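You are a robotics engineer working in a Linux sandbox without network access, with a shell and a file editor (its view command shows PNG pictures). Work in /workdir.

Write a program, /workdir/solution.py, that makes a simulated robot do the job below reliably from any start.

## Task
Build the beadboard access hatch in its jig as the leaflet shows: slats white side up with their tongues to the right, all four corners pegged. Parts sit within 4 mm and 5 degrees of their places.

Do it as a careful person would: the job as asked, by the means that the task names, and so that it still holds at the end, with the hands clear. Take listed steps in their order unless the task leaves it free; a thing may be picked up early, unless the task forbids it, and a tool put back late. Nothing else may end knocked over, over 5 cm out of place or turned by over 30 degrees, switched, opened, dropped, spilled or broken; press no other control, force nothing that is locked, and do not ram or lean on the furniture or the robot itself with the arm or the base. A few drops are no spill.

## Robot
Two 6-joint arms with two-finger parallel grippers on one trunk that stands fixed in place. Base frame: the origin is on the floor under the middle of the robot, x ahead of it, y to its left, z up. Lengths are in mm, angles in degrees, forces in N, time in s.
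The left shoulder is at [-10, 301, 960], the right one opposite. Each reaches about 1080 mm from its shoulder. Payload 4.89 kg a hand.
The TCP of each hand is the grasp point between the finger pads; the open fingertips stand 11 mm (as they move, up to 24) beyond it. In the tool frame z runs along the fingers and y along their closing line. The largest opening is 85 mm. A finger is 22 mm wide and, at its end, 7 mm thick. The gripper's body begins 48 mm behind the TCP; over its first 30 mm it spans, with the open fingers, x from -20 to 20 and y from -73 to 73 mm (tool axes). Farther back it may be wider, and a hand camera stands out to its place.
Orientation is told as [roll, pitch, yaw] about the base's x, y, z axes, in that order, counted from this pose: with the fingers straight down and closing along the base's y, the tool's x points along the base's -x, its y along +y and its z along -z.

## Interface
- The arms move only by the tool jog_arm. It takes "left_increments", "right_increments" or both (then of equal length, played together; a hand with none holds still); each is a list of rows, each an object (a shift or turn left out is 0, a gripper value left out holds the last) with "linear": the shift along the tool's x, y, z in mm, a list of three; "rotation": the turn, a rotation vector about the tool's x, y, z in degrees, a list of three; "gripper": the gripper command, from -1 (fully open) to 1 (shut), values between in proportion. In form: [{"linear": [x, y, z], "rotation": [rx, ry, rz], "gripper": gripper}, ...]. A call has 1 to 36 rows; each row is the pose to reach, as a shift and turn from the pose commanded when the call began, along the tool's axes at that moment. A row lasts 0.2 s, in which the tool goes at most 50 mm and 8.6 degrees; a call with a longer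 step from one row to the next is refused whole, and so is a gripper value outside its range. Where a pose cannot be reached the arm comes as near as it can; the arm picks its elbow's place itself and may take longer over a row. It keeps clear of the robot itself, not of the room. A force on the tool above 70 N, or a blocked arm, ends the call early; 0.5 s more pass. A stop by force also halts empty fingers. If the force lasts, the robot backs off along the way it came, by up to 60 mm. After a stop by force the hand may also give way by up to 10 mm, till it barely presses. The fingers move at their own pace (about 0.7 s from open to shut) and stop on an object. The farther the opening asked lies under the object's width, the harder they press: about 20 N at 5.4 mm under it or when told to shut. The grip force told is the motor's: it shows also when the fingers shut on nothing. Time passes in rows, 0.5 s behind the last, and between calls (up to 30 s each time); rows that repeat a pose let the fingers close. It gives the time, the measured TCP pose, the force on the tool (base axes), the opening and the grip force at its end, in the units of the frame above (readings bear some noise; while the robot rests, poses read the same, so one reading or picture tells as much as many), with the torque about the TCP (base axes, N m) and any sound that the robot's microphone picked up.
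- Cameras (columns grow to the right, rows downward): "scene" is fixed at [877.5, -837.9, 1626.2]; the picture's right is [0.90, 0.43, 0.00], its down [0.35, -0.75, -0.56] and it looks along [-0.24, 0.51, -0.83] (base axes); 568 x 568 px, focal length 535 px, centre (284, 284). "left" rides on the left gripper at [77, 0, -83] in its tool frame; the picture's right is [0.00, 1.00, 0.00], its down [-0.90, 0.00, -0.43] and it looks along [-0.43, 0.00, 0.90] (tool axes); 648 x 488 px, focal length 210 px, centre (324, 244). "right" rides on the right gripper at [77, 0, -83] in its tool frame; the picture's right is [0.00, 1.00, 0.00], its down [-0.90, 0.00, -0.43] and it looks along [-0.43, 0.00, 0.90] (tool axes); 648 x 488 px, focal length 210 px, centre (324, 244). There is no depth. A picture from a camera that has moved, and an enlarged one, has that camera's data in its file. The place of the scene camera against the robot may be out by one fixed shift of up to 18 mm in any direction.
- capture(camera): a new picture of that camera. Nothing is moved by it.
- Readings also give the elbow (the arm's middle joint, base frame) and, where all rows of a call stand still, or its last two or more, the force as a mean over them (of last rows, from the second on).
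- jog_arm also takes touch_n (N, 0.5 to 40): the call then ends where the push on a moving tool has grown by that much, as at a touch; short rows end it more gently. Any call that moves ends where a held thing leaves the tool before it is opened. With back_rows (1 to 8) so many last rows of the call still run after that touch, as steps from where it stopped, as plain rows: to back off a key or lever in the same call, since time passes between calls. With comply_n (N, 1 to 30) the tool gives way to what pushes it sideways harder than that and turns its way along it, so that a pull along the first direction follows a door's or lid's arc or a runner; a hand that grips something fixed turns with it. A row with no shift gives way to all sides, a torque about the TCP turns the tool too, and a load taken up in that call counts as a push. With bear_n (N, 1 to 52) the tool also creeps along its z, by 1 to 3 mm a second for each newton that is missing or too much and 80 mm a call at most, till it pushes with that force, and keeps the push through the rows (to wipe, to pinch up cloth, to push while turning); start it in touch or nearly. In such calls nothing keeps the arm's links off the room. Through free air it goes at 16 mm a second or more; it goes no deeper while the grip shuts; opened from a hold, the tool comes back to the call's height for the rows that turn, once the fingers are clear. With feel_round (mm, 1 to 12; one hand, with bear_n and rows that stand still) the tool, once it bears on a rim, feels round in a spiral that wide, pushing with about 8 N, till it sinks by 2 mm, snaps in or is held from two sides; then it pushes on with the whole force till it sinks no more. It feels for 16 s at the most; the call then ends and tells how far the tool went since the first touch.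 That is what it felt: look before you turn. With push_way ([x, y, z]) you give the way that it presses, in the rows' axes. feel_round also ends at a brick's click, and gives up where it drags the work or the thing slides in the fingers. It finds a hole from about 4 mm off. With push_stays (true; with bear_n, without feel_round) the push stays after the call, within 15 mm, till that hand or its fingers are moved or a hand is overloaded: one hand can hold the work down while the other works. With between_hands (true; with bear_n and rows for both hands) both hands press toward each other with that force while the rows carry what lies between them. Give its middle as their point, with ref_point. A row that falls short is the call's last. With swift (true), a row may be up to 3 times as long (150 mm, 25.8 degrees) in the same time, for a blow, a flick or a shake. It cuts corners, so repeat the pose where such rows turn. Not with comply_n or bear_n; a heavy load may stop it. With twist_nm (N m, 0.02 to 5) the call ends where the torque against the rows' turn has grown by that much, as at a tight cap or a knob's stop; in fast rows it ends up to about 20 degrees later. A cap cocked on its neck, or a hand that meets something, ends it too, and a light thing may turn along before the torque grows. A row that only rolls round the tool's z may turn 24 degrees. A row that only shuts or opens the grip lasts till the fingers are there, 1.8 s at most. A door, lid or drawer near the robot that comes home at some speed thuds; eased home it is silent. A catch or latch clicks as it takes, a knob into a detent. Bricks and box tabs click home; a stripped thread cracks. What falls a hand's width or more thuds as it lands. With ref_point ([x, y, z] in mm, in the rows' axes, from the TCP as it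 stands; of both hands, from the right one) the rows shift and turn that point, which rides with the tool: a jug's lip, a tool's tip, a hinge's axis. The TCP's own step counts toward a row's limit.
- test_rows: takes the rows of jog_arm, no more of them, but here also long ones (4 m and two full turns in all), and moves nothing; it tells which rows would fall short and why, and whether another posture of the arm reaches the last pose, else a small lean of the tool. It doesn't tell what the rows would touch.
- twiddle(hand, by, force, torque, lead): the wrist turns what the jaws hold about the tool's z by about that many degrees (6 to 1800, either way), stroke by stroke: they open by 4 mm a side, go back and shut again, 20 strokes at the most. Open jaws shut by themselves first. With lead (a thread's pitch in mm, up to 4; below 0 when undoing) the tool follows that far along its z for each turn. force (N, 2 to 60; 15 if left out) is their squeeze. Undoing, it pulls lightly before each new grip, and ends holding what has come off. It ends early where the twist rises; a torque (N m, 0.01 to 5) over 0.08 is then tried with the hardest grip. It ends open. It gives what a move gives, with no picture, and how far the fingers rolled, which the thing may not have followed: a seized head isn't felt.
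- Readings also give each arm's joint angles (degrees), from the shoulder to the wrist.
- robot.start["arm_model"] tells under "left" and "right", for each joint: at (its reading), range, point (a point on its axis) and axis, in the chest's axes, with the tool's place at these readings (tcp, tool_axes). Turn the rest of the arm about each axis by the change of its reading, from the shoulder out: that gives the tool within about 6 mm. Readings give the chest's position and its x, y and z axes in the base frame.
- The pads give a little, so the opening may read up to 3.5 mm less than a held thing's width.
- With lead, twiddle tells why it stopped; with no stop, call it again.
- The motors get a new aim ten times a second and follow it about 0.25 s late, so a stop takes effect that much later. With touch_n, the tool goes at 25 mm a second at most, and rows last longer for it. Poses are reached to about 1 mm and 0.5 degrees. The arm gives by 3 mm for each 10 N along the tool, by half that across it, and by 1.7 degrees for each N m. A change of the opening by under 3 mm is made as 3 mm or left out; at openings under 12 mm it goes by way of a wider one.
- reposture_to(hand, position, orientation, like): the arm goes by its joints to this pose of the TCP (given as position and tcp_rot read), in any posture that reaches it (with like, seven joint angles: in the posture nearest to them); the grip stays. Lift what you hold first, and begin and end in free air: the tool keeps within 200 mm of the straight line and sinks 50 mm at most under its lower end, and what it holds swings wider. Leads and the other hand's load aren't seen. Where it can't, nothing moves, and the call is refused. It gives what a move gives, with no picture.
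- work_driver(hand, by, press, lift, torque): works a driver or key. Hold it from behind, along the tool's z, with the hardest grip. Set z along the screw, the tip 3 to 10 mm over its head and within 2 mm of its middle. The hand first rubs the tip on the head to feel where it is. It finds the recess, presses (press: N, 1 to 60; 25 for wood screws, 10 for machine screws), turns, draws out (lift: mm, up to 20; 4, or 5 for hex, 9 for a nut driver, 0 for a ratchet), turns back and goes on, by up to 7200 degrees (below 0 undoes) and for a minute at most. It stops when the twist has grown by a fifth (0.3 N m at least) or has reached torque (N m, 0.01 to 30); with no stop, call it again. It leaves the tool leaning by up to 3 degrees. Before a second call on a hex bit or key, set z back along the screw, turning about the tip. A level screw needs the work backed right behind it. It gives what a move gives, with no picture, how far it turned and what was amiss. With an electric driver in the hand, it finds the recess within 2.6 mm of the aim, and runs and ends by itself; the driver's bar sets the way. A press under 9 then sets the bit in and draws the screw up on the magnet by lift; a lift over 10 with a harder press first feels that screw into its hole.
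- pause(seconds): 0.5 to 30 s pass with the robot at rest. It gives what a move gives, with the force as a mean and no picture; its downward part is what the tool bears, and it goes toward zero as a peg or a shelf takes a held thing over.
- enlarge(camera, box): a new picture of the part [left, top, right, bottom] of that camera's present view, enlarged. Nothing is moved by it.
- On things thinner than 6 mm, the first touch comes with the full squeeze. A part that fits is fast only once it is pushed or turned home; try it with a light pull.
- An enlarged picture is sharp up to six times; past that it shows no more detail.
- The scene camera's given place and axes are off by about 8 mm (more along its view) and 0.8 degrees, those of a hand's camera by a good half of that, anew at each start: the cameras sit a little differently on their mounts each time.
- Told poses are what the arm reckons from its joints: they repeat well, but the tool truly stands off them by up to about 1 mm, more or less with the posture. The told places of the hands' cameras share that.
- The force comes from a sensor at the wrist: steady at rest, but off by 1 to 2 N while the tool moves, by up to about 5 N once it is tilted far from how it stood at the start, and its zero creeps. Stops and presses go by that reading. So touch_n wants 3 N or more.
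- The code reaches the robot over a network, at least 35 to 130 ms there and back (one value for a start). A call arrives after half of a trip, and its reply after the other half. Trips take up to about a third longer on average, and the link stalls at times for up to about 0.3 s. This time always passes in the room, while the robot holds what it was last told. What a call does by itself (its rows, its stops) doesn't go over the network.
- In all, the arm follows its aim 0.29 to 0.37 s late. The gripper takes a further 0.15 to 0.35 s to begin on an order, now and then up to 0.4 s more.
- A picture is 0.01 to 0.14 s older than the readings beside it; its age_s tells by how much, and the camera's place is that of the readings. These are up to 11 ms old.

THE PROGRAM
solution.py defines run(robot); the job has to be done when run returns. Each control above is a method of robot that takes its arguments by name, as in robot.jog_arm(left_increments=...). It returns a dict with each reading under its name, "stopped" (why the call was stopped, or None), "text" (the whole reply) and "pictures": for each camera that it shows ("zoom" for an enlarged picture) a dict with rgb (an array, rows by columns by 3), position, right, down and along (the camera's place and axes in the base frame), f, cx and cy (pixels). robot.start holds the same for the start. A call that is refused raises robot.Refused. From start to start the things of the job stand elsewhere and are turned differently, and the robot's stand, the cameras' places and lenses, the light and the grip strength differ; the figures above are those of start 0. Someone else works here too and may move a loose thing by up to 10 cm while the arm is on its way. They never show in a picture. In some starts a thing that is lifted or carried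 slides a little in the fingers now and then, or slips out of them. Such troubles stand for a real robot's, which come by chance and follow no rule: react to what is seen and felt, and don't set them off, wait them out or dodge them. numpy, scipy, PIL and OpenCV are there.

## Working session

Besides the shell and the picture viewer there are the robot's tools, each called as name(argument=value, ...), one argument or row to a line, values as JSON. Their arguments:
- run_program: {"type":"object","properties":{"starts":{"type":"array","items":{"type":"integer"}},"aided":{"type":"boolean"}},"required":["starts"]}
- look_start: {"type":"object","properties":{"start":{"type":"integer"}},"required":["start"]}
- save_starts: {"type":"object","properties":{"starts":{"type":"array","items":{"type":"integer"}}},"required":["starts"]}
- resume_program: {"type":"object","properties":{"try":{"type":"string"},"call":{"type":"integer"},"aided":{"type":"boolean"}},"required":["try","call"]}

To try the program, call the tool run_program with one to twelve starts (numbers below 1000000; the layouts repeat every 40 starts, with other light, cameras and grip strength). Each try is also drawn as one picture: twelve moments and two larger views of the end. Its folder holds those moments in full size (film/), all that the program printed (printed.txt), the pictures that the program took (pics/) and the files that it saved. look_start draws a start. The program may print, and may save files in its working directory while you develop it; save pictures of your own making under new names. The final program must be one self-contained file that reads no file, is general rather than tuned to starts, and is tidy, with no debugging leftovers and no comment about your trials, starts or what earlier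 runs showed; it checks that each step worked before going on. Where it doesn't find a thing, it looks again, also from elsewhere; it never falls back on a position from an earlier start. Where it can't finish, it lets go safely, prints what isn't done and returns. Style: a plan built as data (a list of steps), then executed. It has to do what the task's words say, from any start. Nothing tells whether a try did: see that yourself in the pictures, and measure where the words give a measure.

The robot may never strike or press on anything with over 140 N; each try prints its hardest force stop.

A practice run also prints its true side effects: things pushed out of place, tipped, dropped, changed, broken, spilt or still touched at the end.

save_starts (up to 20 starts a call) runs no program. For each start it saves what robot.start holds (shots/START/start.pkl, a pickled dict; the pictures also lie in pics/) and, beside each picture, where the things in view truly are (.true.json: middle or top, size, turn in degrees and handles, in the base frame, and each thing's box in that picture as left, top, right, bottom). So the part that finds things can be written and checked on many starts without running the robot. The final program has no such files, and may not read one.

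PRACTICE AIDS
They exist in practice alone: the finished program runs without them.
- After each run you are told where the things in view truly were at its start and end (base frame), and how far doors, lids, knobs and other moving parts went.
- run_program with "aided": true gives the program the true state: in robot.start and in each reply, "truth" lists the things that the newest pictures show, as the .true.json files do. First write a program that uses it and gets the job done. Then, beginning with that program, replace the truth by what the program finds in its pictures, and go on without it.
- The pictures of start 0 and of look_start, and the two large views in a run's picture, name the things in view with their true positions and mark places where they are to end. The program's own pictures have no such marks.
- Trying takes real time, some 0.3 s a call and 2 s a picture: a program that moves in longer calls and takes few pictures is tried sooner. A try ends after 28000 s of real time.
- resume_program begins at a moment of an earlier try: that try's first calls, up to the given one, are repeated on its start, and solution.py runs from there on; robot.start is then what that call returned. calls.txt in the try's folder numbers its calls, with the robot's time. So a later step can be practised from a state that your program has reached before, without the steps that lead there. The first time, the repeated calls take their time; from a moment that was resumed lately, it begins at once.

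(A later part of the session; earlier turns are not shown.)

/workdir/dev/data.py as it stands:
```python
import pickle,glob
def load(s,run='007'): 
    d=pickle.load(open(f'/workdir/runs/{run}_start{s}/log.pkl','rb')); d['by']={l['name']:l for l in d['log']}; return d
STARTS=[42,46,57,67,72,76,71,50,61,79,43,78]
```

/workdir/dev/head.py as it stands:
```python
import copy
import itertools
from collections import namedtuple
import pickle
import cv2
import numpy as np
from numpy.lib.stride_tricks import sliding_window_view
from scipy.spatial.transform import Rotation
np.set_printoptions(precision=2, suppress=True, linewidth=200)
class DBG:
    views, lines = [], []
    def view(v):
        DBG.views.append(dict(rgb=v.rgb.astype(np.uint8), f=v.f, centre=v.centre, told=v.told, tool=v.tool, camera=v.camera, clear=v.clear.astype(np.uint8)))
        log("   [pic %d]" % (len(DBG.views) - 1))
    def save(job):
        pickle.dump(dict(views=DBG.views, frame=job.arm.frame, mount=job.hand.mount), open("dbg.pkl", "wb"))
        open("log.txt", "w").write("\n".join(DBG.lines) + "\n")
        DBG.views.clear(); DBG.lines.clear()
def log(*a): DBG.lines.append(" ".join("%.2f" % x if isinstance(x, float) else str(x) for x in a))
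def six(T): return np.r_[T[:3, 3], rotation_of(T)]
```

```bash
cd /workdir && cat src/c_view.py src/d_things.py src/e_grips.py
```

```text
# ---------------------------------------------------------------- pictures

BRIGHT = np.array([1.0, 1.0, 1.0]) / 3
BLUE = np.array([-1.0, 0.0, 1.0])
RED = np.array([1.5, -2.0, 0.0])
GAMMA = 2.2
CAMERA_ON_TOOL = np.array([77.0, 0.0, -83.0])


class View:
    """A picture of the hand's camera, with the camera's pose and what the fingers hide."""

    def __init__(self, picture, tool, gap, frame=np.eye(4), mount=np.eye(4)):
        self.rgb = np.asarray(picture["rgb"], np.float32)
        self.light = self.rgb ** GAMMA
        self.f, self.centre = picture["f"], np.array([picture["cx"], picture["cy"]])
        self.told = shift(*apply(tool, CAMERA_ON_TOOL))
        self.told[:3, :3] = frame[:3, :3].T @ np.transpose([picture["right"], picture["down"], picture["along"]])
        self.tool, self.camera = tool, self.told @ mount
        self.clear = np.ones(self.rgb.shape[:2], np.float32)
        self.clear[[0, -1], :] = self.clear[:, [0, -1]] = 0
        tip, half = tip_length(gap), gap / 2
        for side in (-1, 1):
            pad = box_corners((-12, 12.5), (side * (half - 1), side * (half + 10)), (tip - 40, tip + 1))
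            knuckle = box_corners((-14, 15), (side * (half - 1), side * (half + 27)), (tip - 50, tip - 33))
            root = box_corners((-20, 21), (side * 3, side * 76), (-68, -62))
            self.hide(apply(tool, pad))
            self.hide(apply(tool, np.vstack([knuckle, root])))
        self.hide(apply(tool, box_corners((-20, 20), (-76, 76), (-68, -50))))

    def hide(self, corners):
        hull = cv2.convexHull(np.round(self.project(corners)).clip(-9999, 9999).astype(np.int32))
        cv2.fillConvexPoly(self.clear, hull, 0.0)

    def without(self, boxes):
        """The same view with what these boxes cover left out."""
        view = copy.copy(self)
        view.clear = self.clear.copy()
        for corners in boxes:
            view.hide(corners)
        return view

    def project(self, points, camera=None):
        camera = self.camera if camera is None else camera
        q = (np.asarray(points, float) - camera[:3, 3]) @ camera[:3, :3]
        return q[..., :2] / np.maximum(q[..., 2:], 1e-3) * self.f + self.centre

    def on_level(self, pixel, z):
        """Where the ray of a pixel meets the height z."""
        ray = self.camera[:3, :3] @ np.r_[(np.asarray(pixel) - self.centre) / self.f, 1.0]
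        return self.camera[:3, 3] + ray * (z - self.camera[2, 3]) / min(ray[2], -0.05)

    def read(self, layer, pixels):
        grid = (pixels - 0.5).clip(-9, 9999).astype(np.float32)
        grid = grid.reshape(-1, pixels.shape[-2], 2)
        values = cv2.remap(layer, grid[..., 0], grid[..., 1], cv2.INTER_LINEAR)
        return values.reshape(pixels.shape[:-1] + layer.shape[2:])

    def colours(self, points):
        """The colours at these points, and which of them are in sight."""
        pixels = self.project(points)
        return self.read(self.rgb, pixels), self.read(self.clear, pixels) > 0.99


class Outline:
    """Points along a thing's edges, each with the colour that drops across it outward."""

    def __init__(self):
        self.rows = []

    def line(self, a, b, profile, colour=BRIGHT, spacing=4.0):
        """An edge with the thing on its left; the outermost (offset, z) of the profile is what shows."""
        a, b = np.array(a, float), np.array(b, float)
        length = np.linalg.norm(b - a)
        along = (b - a) / length
        out = np.array([along[1], -along[0]])
        profile = (list(profile) * 3)[:3]
        for s in np.linspace(2.5, length - 2.5, max(2, int(length / spacing))):
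            choices = [[*a + along * s + out * offset, z] for offset, z in profile]
            self.rows.append((choices, [*along, 0], [*out, 0], colour, False))
        return self

    def polygon(self, corners, profile, colour=BRIGHT, spacing=4.0):
        for a, b in zip(corners, corners[1:] + corners[:1]):
            self.line(a, b, profile, colour, spacing)
        return self

    def hole(self, centre, radius, colour=BRIGHT, count=16):
        for angle in np.linspace(0, 2 * np.pi, count, endpoint=False):
            out = -np.array([np.cos(angle), np.sin(angle), 0])
            self.rows.append(([centre - radius * out] * 3, [-out[1], out[0], 0], out, colour, True))
        return self

    def done(self):
        self.choices, self.along, self.out, self.colour, self.small = (np.array(c) for c in zip(*self.rows))
        return self

    def facing(self, view, pose, reach):
        """The edge points as the view has them: place on the thing, outward direction in the picture, colour."""
        pixels = view.project(apply(pose, self.choices))
        along = view.project(apply(pose, self.choices[:, 0] + self.along)) - pixels[:, 0]
        out = view.project(apply(pose, self.choices[:, 0] + self.out)) - pixels[:, 0]
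        normal = along[:, ::-1] * [1, -1] / (np.linalg.norm(along, axis=1, keepdims=True) + 1e-9)
        normal *= np.sign((normal * out).sum(1, keepdims=True))
        outermost = np.einsum("nkc,nc->nk", pixels, normal).argmax(1)
        use = ~self.small | (reach <= 3.0)
        return self.choices[np.arange(len(normal)), outermost][use], normal[use], self.colour[use]


def edges_near(view, outline, pose, reach):
    """Looks across the outline for its edges, up to `reach` mm either way.

    Gives the points on the thing, the directions, the pixels found, the strengths and the pixels per mm.
    """
    points, normal, colour = outline.facing(view, pose, reach)
    scale = view.f / max(40.0, (inverse(view.camera) @ pose)[2, 3])
    span = int(2 * max(1.5, reach * scale))
    width = min(max(2, span // 2), 8)
    span += width + 1
    offsets = np.arange(-span, span + 1) / 2
    pixels = view.project(apply(pose, points))
    across = pixels[:, None] + offsets[None, :, None] * normal[:, None]
    clear = sliding_window_view(view.read(view.clear, across), 2 * width + 1, axis=1).min(2) > 0.99
    seen = clear[:, np.abs(offsets[width:-width]) <= 1].all(1)
    points, normal, colour, pixels, across, clear = (a[seen] for a in (points, normal, colour, pixels, across, clear))
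    if not len(points):
        return points, normal, pixels, np.zeros(0), scale
    beside = normal[:, None, ::-1] * [1, -1]
    linear = reach <= 3 and colour.min() > 0  # in linear light, blur does not move a bright thing's edge
    colours = sum(view.read(view.light if linear else view.rgb, across + s * beside) for s in (-1, 0, 1)) / 3
    if linear:
        colours /= GAMMA * (colours.mean((1, 2), keepdims=True) + 200) ** (1 - 1 / GAMMA)
    levels = np.einsum("nkc,nc->nk", colours, colour)
    kernel = np.sign(np.arange(width, -width - 1, -1)) / width
    drop = sliding_window_view(levels, len(kernel), axis=1) @ kernel * clear
    offsets = offsets[width:-width]
    best = (drop * np.exp(-0.5 * (offsets / offsets[-1]) ** 2)).argmax(1).clip(1, len(offsets) - 2)
    rows = np.arange(len(best))
    before, peak, after = (drop[rows, best + k] for k in (-1, 0, 1))
    fine = ((before - after) / np.minimum(before - 2 * peak + after, -1e-6) / 4).clip(-0.5, 0.5)
    return points, normal, pixels + (offsets[best] + fine)[:, None] * normal, peak, scale


def fit(outline, views, place, spread, reaches, mount=None):
    """Fits numbers, each expected within its `spread` of zero, so that the outline lies on the pictures' edges.

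    `place` makes the thing's pose from the numbers and `mount` the camera's seat, if that is sought too.
    Gives the numbers and the share of the edge points in sight that lie on an edge.
    """
    spread = np.array(spread, float)
    numbers, support = np.zeros(len(spread)), 0.0
    for reach in reaches:
        found = [edges_near(view, outline, place(numbers), reach) for view in views]
        strengths = np.concatenate([f[3] for f in found])
        if len(strengths) < 12:
            return numbers, 0.0
        usual = max(8.0, np.percentile(strengths, 70))
        weights = (strengths / (0.5 * usual)).clip(0, 1)

        def misses(values):
            pose, parts = place(values), []
            for view, (points, normal, pixels, _, _) in zip(views, found):
                camera = view.told @ mount(values) if mount else None
                parts.append(((view.project(apply(pose, points), camera) - pixels) * normal).sum(1))
            return np.concatenate(parts)

        tolerance = max(0.3, 0.2 * reach * found[0][4])
        for widen in (3.0, 1.5, 1.0, 1.0):
            miss = misses(numbers)
            J = np.transpose([(misses(numbers + step) - miss) / 0.01 for step in 0.01 * np.eye(len(spread))])
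            trust = weights / (1 + (miss / (widen * tolerance)) ** 2) ** 2 / (3 * tolerance) ** 2
            numbers -= np.linalg.solve(J.T @ (J * trust[:, None]) + np.diag(spread ** -2),
                                       J.T @ (trust * miss) + numbers / spread ** 2)
        if mount:
            for view in views:
                view.camera = view.told @ mount(numbers)
        near = np.abs(misses(numbers)) < max(0.7, 0.6 * found[0][4])
        support = np.mean(near & (strengths > max(5.0, 0.2 * usual)))
    return numbers, support


def refine(outline, views, pose, spread, reaches):
    """The pose with which the outline fits the pictures best, and how well it does."""
    numbers, support = fit(outline, views, lambda six: pose @ nudge(six), np.maximum(spread, 1e-3), reaches)
    return pose @ nudge(numbers), support


def best_places(view, layer, z, pattern, yaws, allowed, apart_by, count):
    """Slides and turns a pattern over one layer of a picture, laid out on the level z; gives the best poses.

    The pattern makes a score from `mean(xs, ys)`, the layer's mean over a rectangle in the thing's frame.
    """
    height = view.camera[2, 3] - z
    cell, middle = max(1.5, height / 130), view.on_level(view.centre - [0, 0.25 * view.f], z)
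    steps = np.arange(-1.5 * height, 1.5 * height, cell)
    grid = np.dstack([*np.meshgrid(steps, steps), np.zeros((len(steps),) * 2)])
    layer = np.dstack([layer * view.clear, view.clear]).astype(np.float32)
    peaks = []
    for yaw in yaws:
        points = apply(shift(*middle) @ turn(z=yaw), grid)
        flat = view.read(layer, view.project(points))

        def mean(xs, ys):
            size = [max(1, round((b - a) / cell)) for a, b in (xs, ys)]
            moved = np.float32([[1, 0, -np.mean(xs) / cell], [0, 1, -np.mean(ys) / cell]])
            sums = cv2.warpAffine(cv2.blur(flat, size), moved, flat.shape[1::-1])
            return np.where(sums[..., 1] > 0.25, sums[..., 0] / (sums[..., 1] + 1e-6), np.nan)

        score = np.nan_to_num(pattern(mean)) * allowed(points[..., 0], points[..., 1])
        score = score.astype(np.float32)
        tops = (score > 0) & (score == cv2.dilate(score, np.ones((11, 11))))
        peaks += [(value, yaw, point) for value, point in zip(score[tops], points[tops])]
    poses = []
    for _, yaw, point in sorted(peaks, key=lambda peak: -peak[0])[:40 * len(yaws)]:
        if len(poses) < count and not any((np.abs(apply(inverse(T), point)[:2]) < apart_by).all() for T in poses):
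            poses.append(shift(*point) @ turn(z=yaw))
    return poses


def anywhere(x, y):
    return np.ones(np.shape(x), bool)


def within(x, y, xs, ys):
    return (x > xs[0]) & (x < xs[1]) & (y > ys[0]) & (y < ys[1])
# ---------------------------------------------------------------- the things
# The jig's frame: the origin is on its floor at the middle of the left fence's inner face;
# x is the leaflet's right, y runs toward the leaflet.

BENCH, BATTEN_TOP, PLATE_TOP, FENCE_TOP, HATCH_TOP = -12.0, -2.0, 7.0, 10.0, 24.0
FENCE_Y, FENCE_END, PLATE_X, PLATE_Y, BASE_END, BASE_Y = 110.5, 197.0, (46.3, 204.0), 63.7, 295.0, 128.0


def jig_outline():
    def chamfered(top):
        return [(0, top - 1), (-1, top), (0, 1)]

    outline = Outline()
    left, right = PLATE_X
    outline.polygon([(left, -PLATE_Y), (right, -PLATE_Y), (right, PLATE_Y), (left, PLATE_Y)], chamfered(PLATE_TOP), BLUE)
    for a, b in (((0, 8 - FENCE_Y), (0, FENCE_Y - 8)), ((FENCE_END, -FENCE_Y), (8, -FENCE_Y)),
                 ((8, FENCE_Y), (FENCE_END, FENCE_Y))):
        outline.line(a, b, chamfered(FENCE_TOP), BLUE)
    for a, b in ((2 - BASE_Y, -FENCE_Y), (FENCE_Y, BASE_Y - 2)):
        outline.line((FENCE_END, a), (FENCE_END, b), chamfered(FENCE_TOP), BLUE, 2.0)
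    rim = [(FENCE_END + 8, -BASE_Y), (BASE_END, -BASE_Y), (BASE_END, BASE_Y), (FENCE_END + 8, BASE_Y)]
    for a, b in zip(rim, rim[1:]):
        outline.line(a, b, [(0, -1), (-1, 0), (0, -11)], -BLUE)
    for centre in box_corners((-9.6, 185.0), (-119.0, 119.0), (10.3,)):
        outline.hole(centre, 3.35, BLUE)
    return outline.done()


JIG = jig_outline()


class Shape:
    """A kind of board. Its frame: the origin under its middle, x along it, the groove or tongue at -y."""

    def __init__(self, name, size, outline, marks, clear_mark, grip_height):
        self.name, self.size, self.outline = name, size, outline.done()
        self.marks, self.clear_mark = np.array(marks, float), clear_mark
        self.grip_height = grip_height

    def box(self, pose, margin=0.0):
        x, y, z = self.size
        return apply(pose, box_corners((-x / 2 - margin, x / 2 + margin), (-y / 2 - margin, y / 2 + margin),
                                       (0, z + margin)))

    def marked(self, view, pose):
        """How much darker the thing's holes or bead lines are than the same places across its middle."""
        (dark, seen), (light, also) = (view.colours(apply(pose, self.marks[:, k])) for k in (0, 1))
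        seen &= also
        return 1 - dark[seen].sum() / light[seen].sum() if seen.any() else 0.0


def stile_shape():
    outline = Outline().polygon([(-110, -22.5), (110, -22.5), (110, 22.5), (-110, 22.5)], [(0, 24)])
    holes = [(x, -9.5, 24) for x in (-91.5, 91.5)]
    for hole in holes:
        outline.hole(np.array(hole), 4.2)
    return Shape("stile", (220, 45, 24), outline, [(hole, np.add(hole, (0, 19, 0))) for hole in holes], 0.45, 13.0)


def rail_shape():
    body, tenon = [(0, 24)], [(0, 17)]
    outline = Outline().line((-80, -22.5), (80, -22.5), body).line((80, 22.5), (-80, 22.5), body)
    outline.line((80, -14.5), (105, -14.5), tenon).line((105, 22.5), (80, 22.5), tenon)
    outline.line((-105, -14.5), (-80, -14.5), tenon).line((-80, 22.5), (-105, 22.5), tenon)
    tip = [(0, 16), (-1, 17)]
    outline.line((106, -14.5), (106, 22.5), tip, spacing=3.0).line((-106, 22.5), (-106, -14.5), tip, spacing=3.0)
    outline.line((80, -22.5), (80, -14.5), body).line((-80, -14.5), (-80, -22.5), body)
    holes = [(x, 4, 17) for x in (-93, 93)]
    for hole in holes:
        outline.hole(np.array(hole), 4.3)
    return Shape("rail", (212, 45, 24), outline, [(hole, np.add(hole, (0, -12, 0))) for hole in holes], 0.45, 13.0)


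def slat_shape():
    end = [(0, 10)]
    outline = Outline().line((-72.5, -23.5), (72.5, -23.5), [(0, 6.3), (-5.8, 10)])
    outline.line((72.5, 23.5), (-72.5, 23.5), [(0, 9.2), (-0.8, 10)])
    outline.line((72.5, -17), (72.5, 23), end, spacing=2.0).line((-72.5, 23), (-72.5, -17), end, spacing=2.0)
    beads = [((x, -y, 10), (x, y, 10)) for x in range(-60, 61, 6) for y in (9.5, 15.5, 18.5)]
    return Shape("slat", (145, 47, 10), outline, beads, 0.13, 1.5)


def block_shape():
    outline = Outline().polygon([(-85, -15), (85, -15), (85, 15), (-85, 15)], [(0, 17)])
    screws = [((x, 0, 17), (x, 10, 17)) for x in (-76, 76)]
    return Shape("peg block", (170, 30, 17), outline, screws, -1.0, 0.0)


STILE, RAIL, SLAT, BLOCK = stile_shape(), rail_shape(), slat_shape(), block_shape()
HOLE = Outline().hole(np.zeros(3), 4.2, count=40).done()


def like(shape):
    """The shapes that this one could be taken for, itself among them."""
    return [STILE, RAIL] if shape in (STILE, RAIL) else [shape]


def rings(*sections):
    angles = np.linspace(0, 2 * np.pi, 32, endpoint=False)
    return np.array([[r * np.cos(a), r * np.sin(a), z] for r, z in sections for a in angles])


class Peg:
    """A peg's silhouette. Its frame: the origin in the middle of its head, z from the tip to the head."""
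    name, tip, top = "peg", -26.0, 8.0
    head, shank = rings((7.5, -4), (7.5, 4), (5.5, top)), rings((4, -4), (4, tip + 1.5), (2.8, tip))

    def box(self, pose, margin=0.0):
        side = (-7.5 - margin, 7.5 + margin)
        return apply(pose, box_corners(side, side, (self.tip - margin, self.top + margin)))

    def hulls(self, view, pose):
        for points in (self.head, self.shank):
            pixels = view.project(apply(pose, points)).astype(np.float32)
            order = cv2.convexHull(pixels, returnPoints=False)[:, 0]
            yield points[order], pixels[order]

    def facing(self, view, pose, reach):
        hulls, places, normals = list(self.hulls(view, pose)), [], []
        for (points, pixels), (_, other) in zip(hulls, hulls[::-1]):
            sides = np.roll(pixels, -1, 0) - pixels
            lengths = np.linalg.norm(sides, axis=1)
            way = np.r_[0, np.cumsum(lengths)]
            for at in np.linspace(0, way[-1], 36, endpoint=False):
                k = np.searchsorted(way, at, "right") - 1
                part = (at - way[k]) / lengths[k]
                if cv2.pointPolygonTest(other, (pixels[k] + part * sides[k]).tolist(), True) < -0.02 * way[-1]:
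                    places.append(points[k] + part * (points[(k + 1) % len(points)] - points[k]))
                    normals.append(sides[k, ::-1] * [1, -1] / lengths[k])
        return np.array(places), np.array(normals), np.tile(RED, (len(places), 1))

    def overlap(self, view, blob, pose):
        """How well the silhouette covers a patch of the picture, from 0 to 1."""
        drawn = np.zeros(blob.shape, np.uint8)
        for _, pixels in self.hulls(view, pose):
            cv2.fillConvexPoly(drawn, np.round(pixels - 0.5).clip(-9999, 9999).astype(np.int32), 1)
        drawn = (drawn > 0) & (view.clear > 0)
        return (drawn & blob).sum() / max(1, (drawn | blob).sum())


PEG = Peg()


# ---------------------------------------------------------------- finding things in a picture

def jig_in(view, z):
    """The jig's pose, told by its blue plate and fences with the brown floor between them."""
    def pattern(mean):
        blue = [mean((-70, 70), (-55, 55)), mean((-140, -126), (-120, 120)),
                mean((-125, 70), (-126, -111)), mean((-125, 70), (111, 126))]
        floor = [mean((-118, -85), (-100, 100)), mean((-110, 70), (-104, -70)),
                 mean((-110, 70), (70, 104)), mean((90, 160), (-120, 120))]
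        return np.mean(blue, 0) + np.min(blue, 0) - np.mean(floor, 0) - np.max(floor, 0)

    layer = (view.rgb @ BLUE / (view.rgb @ BRIGHT + 20)).clip(-0.4, 0.4)
    found = [refine(JIG, [view], pose @ shift(x=-125), (15, 15, 10, 0.5, 0.5, 4), (16, 10, 6, 4))
             for pose in best_places(view, layer, z, pattern, range(0, 360, 6), anywhere, (60, 60), 3)]
    pose, support = max(found, key=lambda f: f[1], default=(None, 0.0))
    return levelled(pose) if support > 0.55 else None


def read_board(view, shapes, rough, spread=(8, 5, 3, 3, 3, 5), reaches=(9, 5, 3, 2)):
    """Which of these shapes lies about there, and which way round: shape, pose and merit."""
    found = []
    for shape in shapes:
        for yaw in (0, 180):
            pose, support = refine(shape.outline, [view], rough @ turn(z=yaw), spread, reaches)
            found.append((shape, pose, support, shape.marked(view, pose)))
    return max(found, key=lambda f: f[2] + 2 * f[3])


def boards_in(view, shapes, level, allowed):
    """The boards of these like-sized shapes that lie about on this level at allowed places, as (shape, pose)."""
    half, side, height = np.multiply(shapes[0].size, (0.5, 0.5, 1))

    def pattern(mean):
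        inner = (5 - side, side - 5)
        board = np.min([mean((a * half, b * half), inner) for a, b in ((-0.95, -0.5), (-0.5, 0.5), (0.5, 0.95))], 0)
        sides = [mean((-half, half), ys) for ys in ((-side - 11, -side - 2), (side + 2, side + 11))]
        ends = [mean(xs, inner) for xs in ((-half - 16, -half - 2), (half + 2, half + 16))]
        return board - (2 * np.max(sides, 0) + np.sum(sides, 0) + 2 * np.fmax(*ends)) / 6

    layer = view.rgb.min(2) if SLAT in shapes else view.rgb @ BRIGHT
    found = []
    for rough in best_places(view, layer, level + height, pattern, range(0, 180, 4), allowed, (half, 28), 7):
        for along in (0, -14, 14):
            shape, pose, support, marked = read_board(view, shapes, rough @ shift(along, 0, -height))
            if support > 0.66 and marked > 0.5 * shape.clear_mark:
                if all(apart(pose, other[1])[0] > 25 for other in found):
                    found.append((shape, pose))
                    log("    board", shape.name, support, marked)
                break
    return found


def redness(colours):
    return np.log((colours[..., 0] + 8) / (colours[..., 1] + 8))


def floor_redness(views, jig):
    """How red the jig's brown floor looks in this light; the pegs are redder."""
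    points = apply(jig, box_corners(range(215, 290, 10), range(-110, 111, 10), (0,)))
    return np.median(np.concatenate([redness(colours[seen]) for colours, seen in (v.colours(points) for v in views)]))


def peg_patches(view, floor):
    """Patches of the pegs' colour and size, as (mask, middle pixel)."""
    red = redness(cv2.GaussianBlur(view.rgb, (0, 0), max(0.8, view.f / 500))) > floor + 0.07
    count, labels, stats, middles = cv2.connectedComponentsWithStats((red * view.clear).astype(np.uint8))
    patches = []
    for k in range(1, count):
        depth = apply(inverse(view.camera), view.on_level(middles[k], 5.0))[2]
        if 45 < stats[k, cv2.CC_STAT_AREA] * (depth / view.f) ** 2 < 900:
            patches.append((labels == k, middles[k] + 0.5))
    return patches


def meeting_point(views, pixels):
    """The point nearest to the rays of these pixels."""
    A, b = np.zeros((3, 3)), np.zeros(3)
    for view, pixel in zip(views, pixels):
        ray = view.on_level(pixel, 0.0) - view.camera[:3, 3]
        across = np.eye(3) - np.outer(ray, ray) / (ray @ ray)
        A, b = A + across, b + across @ view.camera[:3, 3]
    return np.linalg.solve(A, b)


def read_peg(views, near, floor):
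    """The pose of the peg that these close views show near a point, or None."""
    patches = [min(peg_patches(view, floor), key=lambda p: np.linalg.norm(p[1] - view.project(near)), default=None)
               for view in views]
    if any(patch is None for patch in patches):
        return None
    middle = meeting_point(views, [pixel for _, pixel in patches])

    def overlap(pose):
        return np.mean([PEG.overlap(view, mask, pose) for view, (mask, _) in zip(views, patches)])

    attitudes = [(0, 0), (0, 180), *((yaw, tilt) for tilt in (25, 55, 85, 120) for yaw in range(0, 360, 24))]
    guesses = [shift(*middle) @ turn(z=yaw) @ turn(y=tilt) @ shift(z=4) for yaw, tilt in attitudes]
    fits = [refine(PEG, views, guess, (5, 5, 5, 25, 25, 0), (5, 4, 3, 2, 1.2))[0]
            for guess in sorted(guesses, key=overlap)[-4:]]
    pose = max(fits, key=lambda pose: overlap(pose) - 0.05 * (pose[2, 2] < -0.5))
    log("  peg read", pose[:3, 3], "axis", pose[:3, 2], "overlap", overlap(pose))
    if overlap(pose) < 0.6:
        return None
    return shift(*pose[:3, 3]) if pose[2, 2] > np.cos(np.radians(18)) else pose
# ---------------------------------------------------------------- room for the hand

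def hand_points(gap):
    """Points on the fingers, gripper, camera and wrist, in the tool's frame."""
    tip, half = tip_length(gap), gap / 2
    fingers = [box_corners(np.linspace(-11, 11, 5), side * np.array([half, half + 7.3 + 0.1 * up]), (tip - up,))
               for side in (-1, 1) for up in (0, 4, 9, 16, 26)]
    knuckles = box_corners((-14, 0, 14), np.linspace(-half - 27, half + 27, 8), (tip - 38,))
    body = box_corners((-38, 0, 38), (-62, -30, 0, 30, 62), (-65, -110))
    camera = CAMERA_ON_TOOL + box_corners((-24, 0, 24), (-24, 0, 24), (-24, 12))
    wrist = box_corners((-60, 0, 60), (-60, 0, 60), (-190, -280))
    return np.vstack([*fingers, knuckles, body, camera, wrist])


def solid(xs, ys, zs, pose=np.eye(4)):
    """An obstacle: a box, as the pose of its middle and its half sizes."""
    return pose @ shift(*np.mean([xs, ys, zs], 1)), np.diff([xs, ys, zs])[:, 0] / 2


def solid_of(shape, pose):
    corners = shape.box(np.eye(4))
    return solid(*np.transpose([corners.min(0), corners.max(0)]), pose)


FIXTURES = [
    solid((-900, 900), (-900, 900), (-99, BENCH)),
    solid((-18, BASE_END), (-BASE_Y, BASE_Y), (-99, 0)),
    solid(PLATE_X, (-PLATE_Y, PLATE_Y), (-99, PLATE_TOP)),
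    solid((-18, 0), (-BASE_Y, BASE_Y), (-99, FENCE_TOP)),
    solid((-18, FENCE_END), (-BASE_Y, -FENCE_Y), (-99, FENCE_TOP)),
    solid((-18, FENCE_END), (FENCE_Y, BASE_Y), (-99, FENCE_TOP)),
    solid((-260, 300), (0, 200), (0, 330), shift(0, 137, BENCH) @ turn(x=-33)),  # the leaflet
]


def clearance(tool, gap, obstacles):
    """The least distance between the hand and the obstacles; below zero they meet."""
    points = apply(tool, hand_points(gap))
    least = np.inf
    for pose, half in obstacles:
        beyond = np.abs((points - pose[:3, 3]) @ pose[:3, :3]) - half
        least = min(least, (np.linalg.norm(beyond.clip(0), axis=1) + beyond.max(1).clip(None, 0)).min())
    return least


Grip = namedtuple("Grip", "yaw along room")


def tool_on(shape, pose, grip):
    """The tool's pose for a grip on a board's long edges: the closing line level, the fingertips at its grip height."""
    _, width, height = shape.size
    low = height / 2 + width / 2 * abs(np.sin(np.radians(roll(pose))))
    middle = pose @ shift(z=height / 2) @ turn(x=-roll(pose))
    return middle @ hand_at(grip.along, 0, shape.grip_height - low + tip_length(width), grip.yaw)


def best_grip(shape, pose, yaw, obstacles):
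    """The grip near a board's middle that leaves the fingers most room, with its merit."""
    def merit(grip):
        room = clearance(tool_on(shape, pose, grip), shape.size[1] + grip.room, obstacles)
        return min(room, 3.0) + grip.room / 10 - abs(grip.along) / 30

    grips = [Grip(yaw, along, room) for along in (0, -15, 15, -30, 30) for room in (9, 5)]
    return max((merit(grip), grip) for grip in grips)


def head_grips(pose):
    """Ways to hold a peg so that it can then be set upright into a hole, as (tool pose, width held, drawback)."""
    head, axis = pose[:3, 3], pose[:3, 2]
    tilt = np.degrees(np.arccos(axis[2]))
    if tilt == 0:
        return [(hand_at(*head, yaw) @ shift(z=depth - tip_length(15)), 15, abs(yaw - 90) / 300 + (9 - depth) / 6)
                for yaw in range(-45, 181, 15) for depth in (9.0, 6.0, 3.0)]
    grips = []
    for (yaw, sign), lean in itertools.product(((0, 1), (180, -1)), range(-30, 56, 3)):
        yaw += np.degrees(np.arctan2(axis[1], axis[0]))
        angle = abs(tilt - sign * lean)
        for aside in (0.0, 3.0, 6.0) if angle < 43 else ():
            tool = hand_at(*head, yaw, lean) @ shift(np.sign(lean) * aside, 0, 3 + angle / 40 - tip_length(15))
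            grips.append((tool, 15, angle / 40 + aside / 5 + abs(lean) / 100))
    return grips


def rough_grips(pose):
    """Ways to hold a peg just to lay it down elsewhere, as (tool pose, width held, drawback)."""
    points = apply(pose, np.vstack([PEG.head, rings(*((4, z) for z in np.linspace(PEG.tip, -4, 12)))]))
    grips = []
    for yaw, aside, depth in itertools.product(range(-45, 135, 9), (0, -4, 4, -7, 7), (3.0, 5.5)):
        tool = hand_at(*pose[:3, 3], yaw) @ shift(aside, 0, depth - tip_length(15))
        x, y, z = apply(inverse(tool), points).T
        ys = y[(np.abs(x) < 11.5) & (z < tip_length(15) + 1)]
        skew = abs(tool[:3, 1] @ pose[:3, 2])
        drawback = 3 * skew * np.sqrt(1 - min(skew, 1) ** 2) + skew + abs(aside) / 7 + (5.5 - depth) / 5
        grips.append((tool @ shift(y=(ys.min() + ys.max()) / 2), np.ptp(ys), drawback))
    return grips


def roomiest(grips, obstacles):
    """Of these grips, the best that leaves the hand room: its tool pose, opening and clearance."""
    options = [(tool, width + room, clearance(tool, width + room, obstacles), drawback - room / 15)
               for tool, width, drawback in grips for room in (4, 7, 12)]
    return max(options, key=lambda o: min(o[2], 3.0) + 3 * min(o[2] - 1, 0) - o[3], default=(None, 0, -np.inf))[:3]


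def upright(held, tip, yaw):
    """The tool's pose, at this yaw, that holds the peg upright with its tip at a point."""
    axis = FINGERS_DOWN[:3, :3] @ held[:3, 2]
    righting = np.cross(axis, [0, 0, 1])
    righting *= np.degrees(np.arccos(axis[2].clip(-1, 1))) / (np.linalg.norm(righting) + 1e-9)
    tool = turn(z=yaw) @ turn(*righting) @ FINGERS_DOWN
    return shift(*tip - apply(tool @ held, [0, 0, PEG.tip])) @ tool
```

```bash
cd /workdir && cat dev/l.sh dev/env.py dev/ed.py; for s in 57 67; do echo "=== $s"; awk '/== peg the far left/{f=1} f' runs/014_start$s/log.txt | cut -c1-150 | grep -v "\[pic"; done
```

```text
#!/bin/bash
# dev/l.sh RUN [grep pattern]
for d in /workdir/runs/$1*; do echo "#### $(basename $d)"; grep -v '\[pic' $d/log.txt | grep -E "${2:-.}" | cut -c1-${W:-190}; done
import sys,glob,time; sys.path.insert(0,'/workdir/dev')
from data import *
for f in ['/workdir/dev/head.py']+sorted(glob.glob('/workdir/src/[a-z]_*.py')): exec(compile(open(f).read(),f,'exec'))
np.set_printoptions(precision=2,suppress=True,linewidth=200)
def draw(view,items,scale=2,show_mask=True):
    im=view.rgb.copy()
    if show_mask: im[view.clear<0.5]=im[view.clear<0.5]*0.6+[50,0,50]
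    im=cv2.resize(im.clip(0,255).astype(np.uint8),None,fx=scale,fy=scale,interpolation=cv2.INTER_CUBIC)
    for o,pose,*c in items:
        p=o.facing(view,pose,1)[0] if hasattr(o,'facing') else o
        for q in view.project(apply(pose,p)): cv2.circle(im,tuple(np.round((q*scale-0.5).clip(-999,9999)*16).astype(int).tolist()),16,c[0] if c else (255,0,0),-1,cv2.LINE_AA,4)
    return im
def save(ims,cols=2,path='/tmp/m.png'):
    ims=list(ims)
    while len(ims)%cols: ims.append(np.zeros_like(ims[0]))
    cv2.imwrite(path,np.vstack([np.hstack(ims[k:k+cols]) for k in range(0,len(ims),cols)])[...,::-1])
def calibrated(s):
    d=load(s); l=d['by']['survey']; v=View(l['pic'],l['tool'],85)
    J=jig_in(v,752)
    mk=lambda n,J,m=np.eye(4): View(d['by'][n]['pic'],inverse(J)@d['by'][n]['tool'],85,J,m)
    V=[mk(n,J) for n in ['cal0','cal1','cal2','cal3']]
    x,sup=fit(JIG,V,lambda x:shift(*x[:3])@turn(z=x[3]),[20,20,10,3,6,6,6,1,1,1],[14,8,4,3,2,1.5],mount=lambda x:nudge(x[4:]))
    J=J@shift(*x[:3])@turn(z=x[3])
    return d,J,x,sup,{n:mk(n,J,nudge(x[4:])) for n in d['by']}
def views(run):
    d=pickle.load(open(glob.glob(f'/workdir/runs/{run}*/dbg.pkl')[0],'rb')); out=[]
    for e in d['views']:
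        v=View.__new__(View); v.__dict__.update(e); v.rgb=v.rgb.astype(np.float32); v.light=v.rgb**GAMMA; v.clear=v.clear.astype(np.float32); out.append(v)
    return out
def small(im,f): return cv2.resize(im,None,fx=f,fy=f,interpolation=cv2.INTER_AREA)
def sub(path, a, b, count=1):
    path='/workdir/src/'+path; s=open(path).read(); assert a in s, (path,a); open(path,'w').write(s.replace(a,b,count))
def between(path, a, b, new):
    path='/workdir/src/'+path; s=open(path).read(); i=s.index(a); j=s.index(b,i) if b else len(s); open(path,'w').write(s[:i]+new+s[j:])
=== 57
== peg the far left corner
    board peg block 1.00 0.7615672
  block [ 126.06 -174.29  -12.     -0.     -0.   -179.95]
  pegs [[67.0, -172.0, 8.0], [213.0, -148.0, 8.0], [87.0, -145.0, 8.0], [304.0, -94.0, 8.0]]
  peg read [ 211.78 -149.43   15.04] axis [-0.01 -0.05  1.  ] overlap 0.94
  grip plan 3.15 27 [ 211.78 -149.43   30.54    0.      0.     75.  ]
  grip 14.80 23.80 [-1.06 -0.82  0.5 ] [-0.29  0.28 -0.26 -0.1  -0.2  -0.03]
  peg in hand [-0.04 -0.26 -1.51 -0.25  0.15 -0.  ] 1.00 14.80 [1.   0.62 0.65 1.   0.57 0.62]
  hole [-0.57 -0.14 -0.  ] 1.00 90
  at [2.29 0.18 2.42] [-0.  0.  1.]
  sunk [ 2.08  0.67 -0.58] 17.14 [-1.06 -0.92  1.3 ] True
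  felt [  0.05  -0.62 -19.08] [-0.75 -0.8   7.5 ] stopped in row 2 (right hand): it sank and bears again, or is held from two sides; the commanded pos
  pressed 10.00 -1.20 [-0.84 -1.56  1.6 ] True
== peg the far right corner
  pegs [[67.0, -172.0, 8.0], [87.0, -145.0, 8.0], [304.0, -94.0, 8.0]]
  peg read [  87.29 -145.01   -5.01] axis [ 0.82 -0.56  0.1 ] overlap 0.91
  grip plan -5.14 19 [  95.77 -150.79   13.74   13.45   43.62  -32.48]
  rough plan 3.29 45.35 [  80.31 -145.01   13.99    0.      0.     90.  ]
  grip 24.40 24.00 [-0.42 -5.43  0.58] [ 1.84 -0.51  0.39  0.01  0.6  -1.03]
  put down [-204.24  -85.81    7.28] -5.04
  peg read [-198.39  -78.86   15.04] axis [-0.01 -0.06  1.  ] overlap 0.93
  grip plan 18.68 27 [-198.39  -78.86   30.54    0.      0.     90.  ]
  grip 14.80 23.90 [-0.97 -0.53  0.2 ] [-0.09  0.16 -0.46 -0.3   0.1   0.07]
  peg in hand [-0.02 -0.16 -1.08 -0.12  0.04  0.  ] 1.00 14.80 [1.   0.73 0.59 1.   0.57 0.62]
  hole [-0.33 -0.5  -0.  ] 1.00 90
  at [-12.67  -8.73   9.96] [-0.   -0.01  1.  ]
  sunk [-12.74  -8.24  -0.54] 16.99 [-0.28 -0.85  1.1 ] True
  felt [-10.15  -8.35  -4.53] [-0.91 -0.93  7.95] None
  pressed 10.00 21.70 [-0.77 -0.78  2.8 ] True
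  push [241.81  68.13  48.  ] [-0.49 -0.64  0.8 ] True
  push [239.38  73.49  59.6 ] [-0.42 -0.57  0.1 ] False
  pressed 20.00 -2.40 [ 1.56 -1.83  5.6 ] False
== peg the near left corner
  pegs [[67.0, -172.0, 8.0], [304.0, -93.0, 8.0]]
  peg read [  71.82 -173.55   19.82] axis [-0.02 -0.16  0.99] overlap 0.93
  grip plan 6.46 27 [  71.82 -173.55   35.32    0.      0.     90.  ]
  grip 14.80 23.90 [ 0.14 -0.81  0.54] [ 0.85  0.   -0.28 -0.1   0.4  -0.03]
  peg in hand [-0.03 -0.31 -1.36 -0.45  0.27  0.  ] 0.96 14.80 [0.96 0.6  0.81 0.93 0.57 0.88]
  hole [ 1.02  0.15 -0.  ] 1.00 90
  at [ 1.67 -0.35  5.36] [ 0. -0.  1.]
  sunk [ 1.67  0.49 -0.84] 17.00 [-0.42 -0.14  1.8 ] True
  felt [  0.13   1.12 -18.84] [-0.43 -1.08  7.31] stopped in row 2 (right hand): it sank and bears again, or is held from two sides; the commanded pos
  pressed 10.00 -1.20 [-0.28 -0.99  1.4 ] True
== peg the near right corner
  pegs [[304.0, -94.0, 8.0]]
  peg read [301.48 -94.78  14.77] axis [-0.02  0.01  1.  ] overlap 0.92
  grip plan 6.41 27 [301.48 -94.78  30.27   0.     0.    90.  ]
  grip 14.80 23.90 [-0.17 -0.82  0.71] [-0.23  0.32 -0.12 -0.   -0.1  -0.03]
  peg in hand [-0.03 -0.48 -0.97 -0.68 -0.19 -0.  ] 1.00 14.80 [1.   0.6  0.61 0.96 0.55 0.62]
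  hole [ 2.01 -0.69 -0.  ] 1.00 90
  at [ 1.53 -0.15  3.19] [ 0. -0.  1.]
  sunk [  1.81   0.27 -16.31] 16.41 [ 0.   -0.85 -0.2 ] False
  pressed 10.00 -1.20 [-1.06 -1.06  2.1 ] True
=== 67
== peg the far left corner
    board peg block 0.80 0.7363122
  block [ 125.94 -174.62  -12.      0.      0.    179.76]
  pegs [[219.0, -186.0, 8.0], [-5.0, -155.0, 8.0], [175.0, -146.0, 8.0], [303.0, -93.0, 8.0]]
  peg read [ 180.24 -146.14   -5.72] axis [ 0.79 -0.61  0.09] overlap 0.90
  grip plan -5.62 19 [ 188.32 -152.45   13.02   14.89   43.31  -35.96]
  rough plan 2.56 41.44 [ 175.2  -146.14   13.28    0.      0.     90.  ]
  grip 24.00 35.60 [ 0.67 -3.03  0.75] [ 1.44 -0.32 -0.03  0.31  0.5  -1.23]
  put down [-174.59  -90.67   -2.13] 9.40
  put down [-163.78  128.14   -2.06] 7.73
  peg read [-164.55  131.22   -4.23] axis [-0.76 -0.64  0.07] overlap 0.89
  grip plan -4.55 19 [-176.21  121.36    9.52   57.69   21.12 -129.57]
  rough plan 3.28 31.85 [-164.27  124.22   14.77    0.      0.     90.  ]
  grip 16.30 35.80 [-0.52  0.69  0.49] [-0.4   0.04 -0.64  0.   -0.2   0.27]
  put down [-174.59  -90.67   -2.45] -2.21
  TROUBLE the peg cannot be gripped by its head [-167.88  -89.91   40.11] 25.30
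  pegs [[1.0, -158.0, 8.0], [-181.0, -87.0, 8.0]]
  peg read [  -1.17 -156.25   14.62] axis [0.   0.02 1.  ] overlap 0.92
  grip plan 17.25 27 [  -1.17 -156.25   30.12    0.      0.     90.  ]
  grip 14.70 35.60 [-0.62  0.95 -0.06] [-0.17  0.02 -0.19 -0.    0.1   0.17]
  peg in hand [-0.01 -0.13 -0.76 -0.18 -0.17  0.  ] 1.00 14.70 [1.   0.73 0.6  0.96 0.54 0.63]
  hole [ 0.14 -0.36 -0.  ] 1.00 90
  at [1.55 0.55 3.36] [-0. -0.  1.]
  sunk [  1.41  -0.16 -16.24] 16.35 [-0.71  0.42  0.6 ] False
  pressed 10.00 -0.99 [-0.64  0.21  1.3 ] True
== peg the far right corner
  pegs [[219.0, -186.0, 8.0], [303.0, -93.0, 8.0], [-164.0, -91.0, 8.0]]
  peg read [ 218.58 -186.61   14.73] axis [-0.    0.02  1.  ] overlap 0.93
  grip plan 3.18 27 [ 218.58 -186.61   30.23    0.      0.    150.  ]
  grip 14.70 36.10 [-0.92  0.25  1.27] [ 0.3  -0.52 -0.38  0.1  -0.   -0.03]
  peg in hand [ 0.12 -0.11 -0.81 -0.19 -0.24  0.  ] 0.96 14.70 [0.93 0.59 0.52 0.96 0.56 0.59]
  hole [0. 0. 0.] 0.00 90
  at [ -0.46 -14.02  10.74] [-0.   -0.01  1.  ]
  sunk [  0.19 -13.52  -0.06] 16.59 [-0.78  0.78  0.8 ] True
  felt [ -0.64 -10.41  -2.26] [-0.92  0.17  8.14] None
  peg in hand [-0.17  0.07 -0.    0.21  2.45 -0.  ] 0.96 14.40 [0.96 0.68 0.64]
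  hole [0. 0. 0.] 0.00 90
  at [ 0.87 -4.31  0.2 ] [-0.01 -0.    1.  ]
  sunk [ 0.8  -4.38  0.2 ] 13.95 [0.07 0.35 0.5 ] True
  felt [-2.44 -3.1  -0.99] [-0.7  -0.81  8.3 ] None
  peg in hand [-0.43 -0.12 -0.01 -0.07  0.66  0.  ] 1.00 14.40 [1.   0.74 0.62]
  hole [0. 0. 0.] 0.00 90
  at [ 1.54 -2.43  0.19] [-0. -0.  1.]
  sunk [ 1.75 -2.29  0.09] 12.88 [-0.5   0.21  1.  ] True
  felt [-0.91  0.12 -1.  ] [-1.18 -0.5   8.19] None
  peg in hand [0.26 0.04 0.   0.06 1.67 0.  ] 0.93 14.40 [0.93 0.74 0.62]
  hole [0.74 0.28 0.  ] 0.64 90
  at [ 0.48 -0.22 -0.38] [0. 0. 1.]
  sunk [ 0.83 -0.02 -0.37] 11.58 [-0.5   0.07  2.4 ] True
  felt [ 5.85 -0.44 -7.88] [-1.71 -0.21  7.76] stopped in row 2 (right hand): it sank and bears again, or is held from two sides; the commanded pose i
  pressed 10.00 15.21 [-0.28  0.57  3.1 ] True
  TROUBLE the fingers met something on their way down [263.23  68.55  42.61] 0.00
  pressed 10.00 0.91 [-0.5   0.49  0.2 ] False
== peg the near left corner
  pegs [[303.0, -93.0, 8.0], [-164.0, -90.0, 8.0]]
  peg read [301.44 -95.25  15.13] axis [-0.01  0.02  1.  ] overlap 0.94
  grip plan 6.77 27 [301.44 -95.25  30.63   0.     0.    90.  ]
  grip 14.70 35.70 [-0.75  0.34  0.38] [ 0.09 -0.2  -0.28 -0.1   0.1  -0.13]
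  peg in hand [-0.01  0.13 -0.75  0.29 -0.68  0.  ] 1.00 14.70 [1.   0.67 0.57 1.   0.54 0.67]
  hole [ 0.31 -0.43 -0.  ] 1.00 90
  at [ 1.92 -0.48  2.68] [-0. -0.  1.]
  sunk [ 1.85 -0.13  0.08] 16.31 [-0.42  0.42  1.  ] True
  felt [ -0.65  -0.25 -18.02] [-0.18 -0.01  7.67] stopped in row 2 (right hand): it sank and bears again, or is held from two sides; the commanded pos
  pressed 10.00 -0.99 [0.07 0.35 0.7 ] True
== peg the near right corner
  pegs [[-164.0, -91.0, 8.0]]
  peg read [-176.66  -89.04   -4.73] axis [ 0.76 -0.63  0.15] overlap 0.91
  grip plan 1.44 27 [-166.42  -97.55   12.36   18.69   51.76  -36.69]
  grip 14.70 35.70 [-1.43 -1.34  0.15] [-0.33  0.38  0.48 -0.11 -0.2   0.15]
  peg in hand [ 0.    0.15 -0.91  0.1   0.14 -0.  ] 0.97 14.70 [0.97 0.78 0.81 0.97 0.69 0.41]
  hole [0.58 0.95 0.  ] 1.00 90
  at [1.97 0.04 3.71] [0. 0. 1.]
  sunk [ 2.42  0.06 -0.19] 13.97 [-1.13 -0.    1.6 ] True
  felt [ 4.73  3.12 -6.36] [-1.42 -0.4   8.39] stopped in row 2 (right hand): it sank and bears again, or is held from two sides; the commanded pose i
  pressed 10.00 14.91 [-0.99  0.57  2.1 ] True
  TROUBLE the fingers met something on their way down [263.87 -68.2   42.21] 0.00
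  pressed 10.00 14.81 [-0.78  0.21  2.2 ] True
  TROUBLE the fingers met something on their way down [263.87 -68.06  42.11] 0.00
  pressed 10.00 14.71 [-0.71 -0.    1.7 ] True
  TROUBLE the fingers met something on their way down [264.08 -67.99  42.31] 0.00
  pressed 10.00 14.81 [-1.06  0.21  2.3 ] True
  TROUBLE the fingers met something on their way down [264.15 -68.49  42.31] 0.00
  pressed 10.00 14.81 [-1.41  0.42  2.  ] True
  TROUBLE the fingers met something on their way down [264.22 -68.27  42.01] 0.00
```

```bash
cd /workdir && ls runs/014_start57 | head -20; grep -n "" runs/014_start57/calls.txt | sed -n '1,3p'; grep -c "" runs/014_start57/calls.txt; grep -n -i "short\|reach" runs/014_start57/calls.txt | cut -c1-330 | head -20; echo; grep -n -i "short\|reach" runs/014_start67/calls.txt | cut -c1-330 | head -20
```

```text
calls.txt
dbg.pkl
film
film.png
log.txt
pics
printed.txt
solution.py
1:1 3.7 s jog_arm
2:2 4.9 s jog_arm
3:3 6.5 s jog_arm
340
```

```bash
cd /workdir && W=140 dev/l.sh 014 "  at |  hole |felt \[" | head -120
```

```text
#### 014_start42
  hole [ 0.01 -0.64 -0.  ] 1.00 90
  at [ 1.74 -0.35  2.76] [-0. -0.  1.]
  felt [  1.68   1.2  -22.14] [-0.54 -0.4   6.25] stopped in row 2 (right hand): it sank and bears again, or is held from two sides; the com
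  hole [ 2.46 -0.22 -0.  ] 1.00 90
  at [ 1.53 -0.26  3.46] [-0.  0.  1.]
  hole [ 0.36 -0.43 -0.  ] 1.00 90
  at [ 1.77 -0.13  2.94] [0. 0. 1.]
  felt [ -0.22   1.07 -18.36] [-0.4  -0.14  6.69] stopped in row 2 (right hand): it sank and bears again, or is held from two sides; the com
  hole [ 0.63 -1.38 -0.  ] 1.00 90
  at [ 1.72 -0.26  3.1 ] [0. 0. 1.]
#### 014_start46
  hole [-0.25 -0.52 -0.  ] 1.00 90
  at [1.85 0.39 3.47] [0. 0. 1.]
  felt [  0.3    1.21 -16.48] [0.72 0.23 7.04] stopped in row 2 (right hand): it sank and bears again, or is held from two sides; the comman
  hole [ 0.55 -0.25 -0.  ] 1.00 90
  at [ 1.93 -0.1   2.61] [0. 0. 1.]
  felt [  1.04   0.34 -18.79] [ 0.48 -1.17  5.73] stopped in row 2 (right hand): it sank and bears again, or is held from two sides; the com
  hole [ 0.22 -0.73 -0.  ] 1.00 90
  at [1.46 0.06 4.84] [-0. -0.  1.]
  felt [ -0.63   0.55 -14.25] [1.19 0.41 7.02] stopped in row 2 (right hand): it sank and bears again, or is held from two sides; the comman
  hole [ 0.67 -0.85 -0.  ] 1.00 90
  at [1.61 0.72 2.99] [ 0.   -0.01  1.  ]
  felt [  1.25   0.15 -17.8 ] [-0.15 -0.99  5.87] stopped in row 2 (right hand): it sank and bears again, or is held from two sides; the com
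#### 014_start55
  hole [ 0.09 -0.99 -0.  ] 1.00 90
  at [1.55 0.22 3.13] [0. 0. 1.]
  felt [  0.07   0.98 -18.97] [ 0.01 -1.02  6.31] stopped in row 2 (right hand): it sank and bears again, or is held from two sides; the com
  hole [0.61 0.38 0.  ] 1.00 90
  at [1.43 0.54 4.05] [-0. -0.  1.]
  felt [  0.71  -2.09 -20.35] [-0.57 -1.24  5.87] stopped in row 2 (right hand): it sank and bears again, or is held from two sides; the com
  hole [ 0.01  0.17 -0.  ] 1.00 90
  at [ 1.2  -0.22  3.06] [-0.  0.  1.]
  hole [ 1.82 -1.05 -0.  ] 1.00 90
  at [ 1.93 -0.09  2.69] [ 0. -0.  1.]
  felt [  2.54   1.96 -20.5 ] [-1.5  -0.27  6.41] stopped in row 2 (right hand): it sank and bears again, or is held from two sides; the com
#### 014_start57
  hole [-0.57 -0.14 -0.  ] 1.00 90
  at [2.29 0.18 2.42] [-0.  0.  1.]
  felt [  0.05  -0.62 -19.08] [-0.75 -0.8   7.5 ] stopped in row 2 (right hand): it sank and bears again, or is held from two sides; the com
  hole [-0.33 -0.5  -0.  ] 1.00 90
  at [-12.67  -8.73   9.96] [-0.   -0.01  1.  ]
  felt [-10.15  -8.35  -4.53] [-0.91 -0.93  7.95] None
  hole [ 1.02  0.15 -0.  ] 1.00 90
  at [ 1.67 -0.35  5.36] [ 0. -0.  1.]
  felt [  0.13   1.12 -18.84] [-0.43 -1.08  7.31] stopped in row 2 (right hand): it sank and bears again, or is held from two sides; the com
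  hole [ 2.01 -0.69 -0.  ] 1.00 90
  at [ 1.53 -0.15  3.19] [ 0. -0.  1.]
#### 014_start67
  hole [ 0.14 -0.36 -0.  ] 1.00 90
  at [1.55 0.55 3.36] [-0. -0.  1.]
  hole [0. 0. 0.] 0.00 90
  at [ -0.46 -14.02  10.74] [-0.   -0.01  1.  ]
  felt [ -0.64 -10.41  -2.26] [-0.92  0.17  8.14] None
  hole [0. 0. 0.] 0.00 90
  at [ 0.87 -4.31  0.2 ] [-0.01 -0.    1.  ]
  felt [-2.44 -3.1  -0.99] [-0.7  -0.81  8.3 ] None
  hole [0. 0. 0.] 0.00 90
  at [ 1.54 -2.43  0.19] [-0. -0.  1.]
  felt [-0.91  0.12 -1.  ] [-1.18 -0.5   8.19] None
  hole [0.74 0.28 0.  ] 0.64 90
  at [ 0.48 -0.22 -0.38] [0. 0. 1.]
  felt [ 5.85 -0.44 -7.88] [-1.71 -0.21  7.76] stopped in row 2 (right hand): it sank and bears again, or is held from two sides; the comman
  hole [ 0.31 -0.43 -0.  ] 1.00 90
  at [ 1.92 -0.48  2.68] [-0. -0.  1.]
  felt [ -0.65  -0.25 -18.02] [-0.18 -0.01  7.67] stopped in row 2 (right hand): it sank and bears again, or is held from two sides; the com
  hole [0.58 0.95 0.  ] 1.00 90
  at [1.97 0.04 3.71] [0. 0. 1.]
  felt [ 4.73  3.12 -6.36] [-1.42 -0.4   8.39] stopped in row 2 (right hand): it sank and bears again, or is held from two sides; the comman
#### 014_start76
  hole [-0.15 -0.23 -0.  ] 0.97 90
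  at [ 1.07 -0.22  2.97] [-0.  0.  1.]
  hole [0. 0. 0.] 0.00 90
  at [ -4.7  -13.44  10.9 ] [-0.01 -0.02  1.  ]
  felt [ -7.73 -13.8   -1.4 ] [-0.26  0.66  7.91] None
  hole [0. 0. 0.] 0.00 90
  at [ -5.07 -10.08   7.6 ] [-0.   -0.01  1.  ]
  felt [-7.81 -9.53 -1.7 ] [-0.45  0.37  7.92] None
  hole [0. 0. 0.] 0.00 90
  at [ 2.26 -1.72  1.11] [-0.01 -0.01  1.  ]
  felt [ 3.38 -1.72 -7.99] [-0.69  0.52  7.79] stopped in row 2 (right hand): it sank and bears again, or is held from two sides; the comman
  hole [ 0.3  -0.27 -0.  ] 1.00 90
  at [1.49 0.46 3.59] [-0. -0.  1.]
  felt [  1.13  -1.   -17.71] [-0.83  0.25  7.18] stopped in row 2 (right hand): it sank and bears again, or is held from two sides; the com
  hole [ 2.14  0.04 -0.  ] 1.00 90
  at [ 1.4  -0.13  2.71] [ 0. -0.  1.]
```

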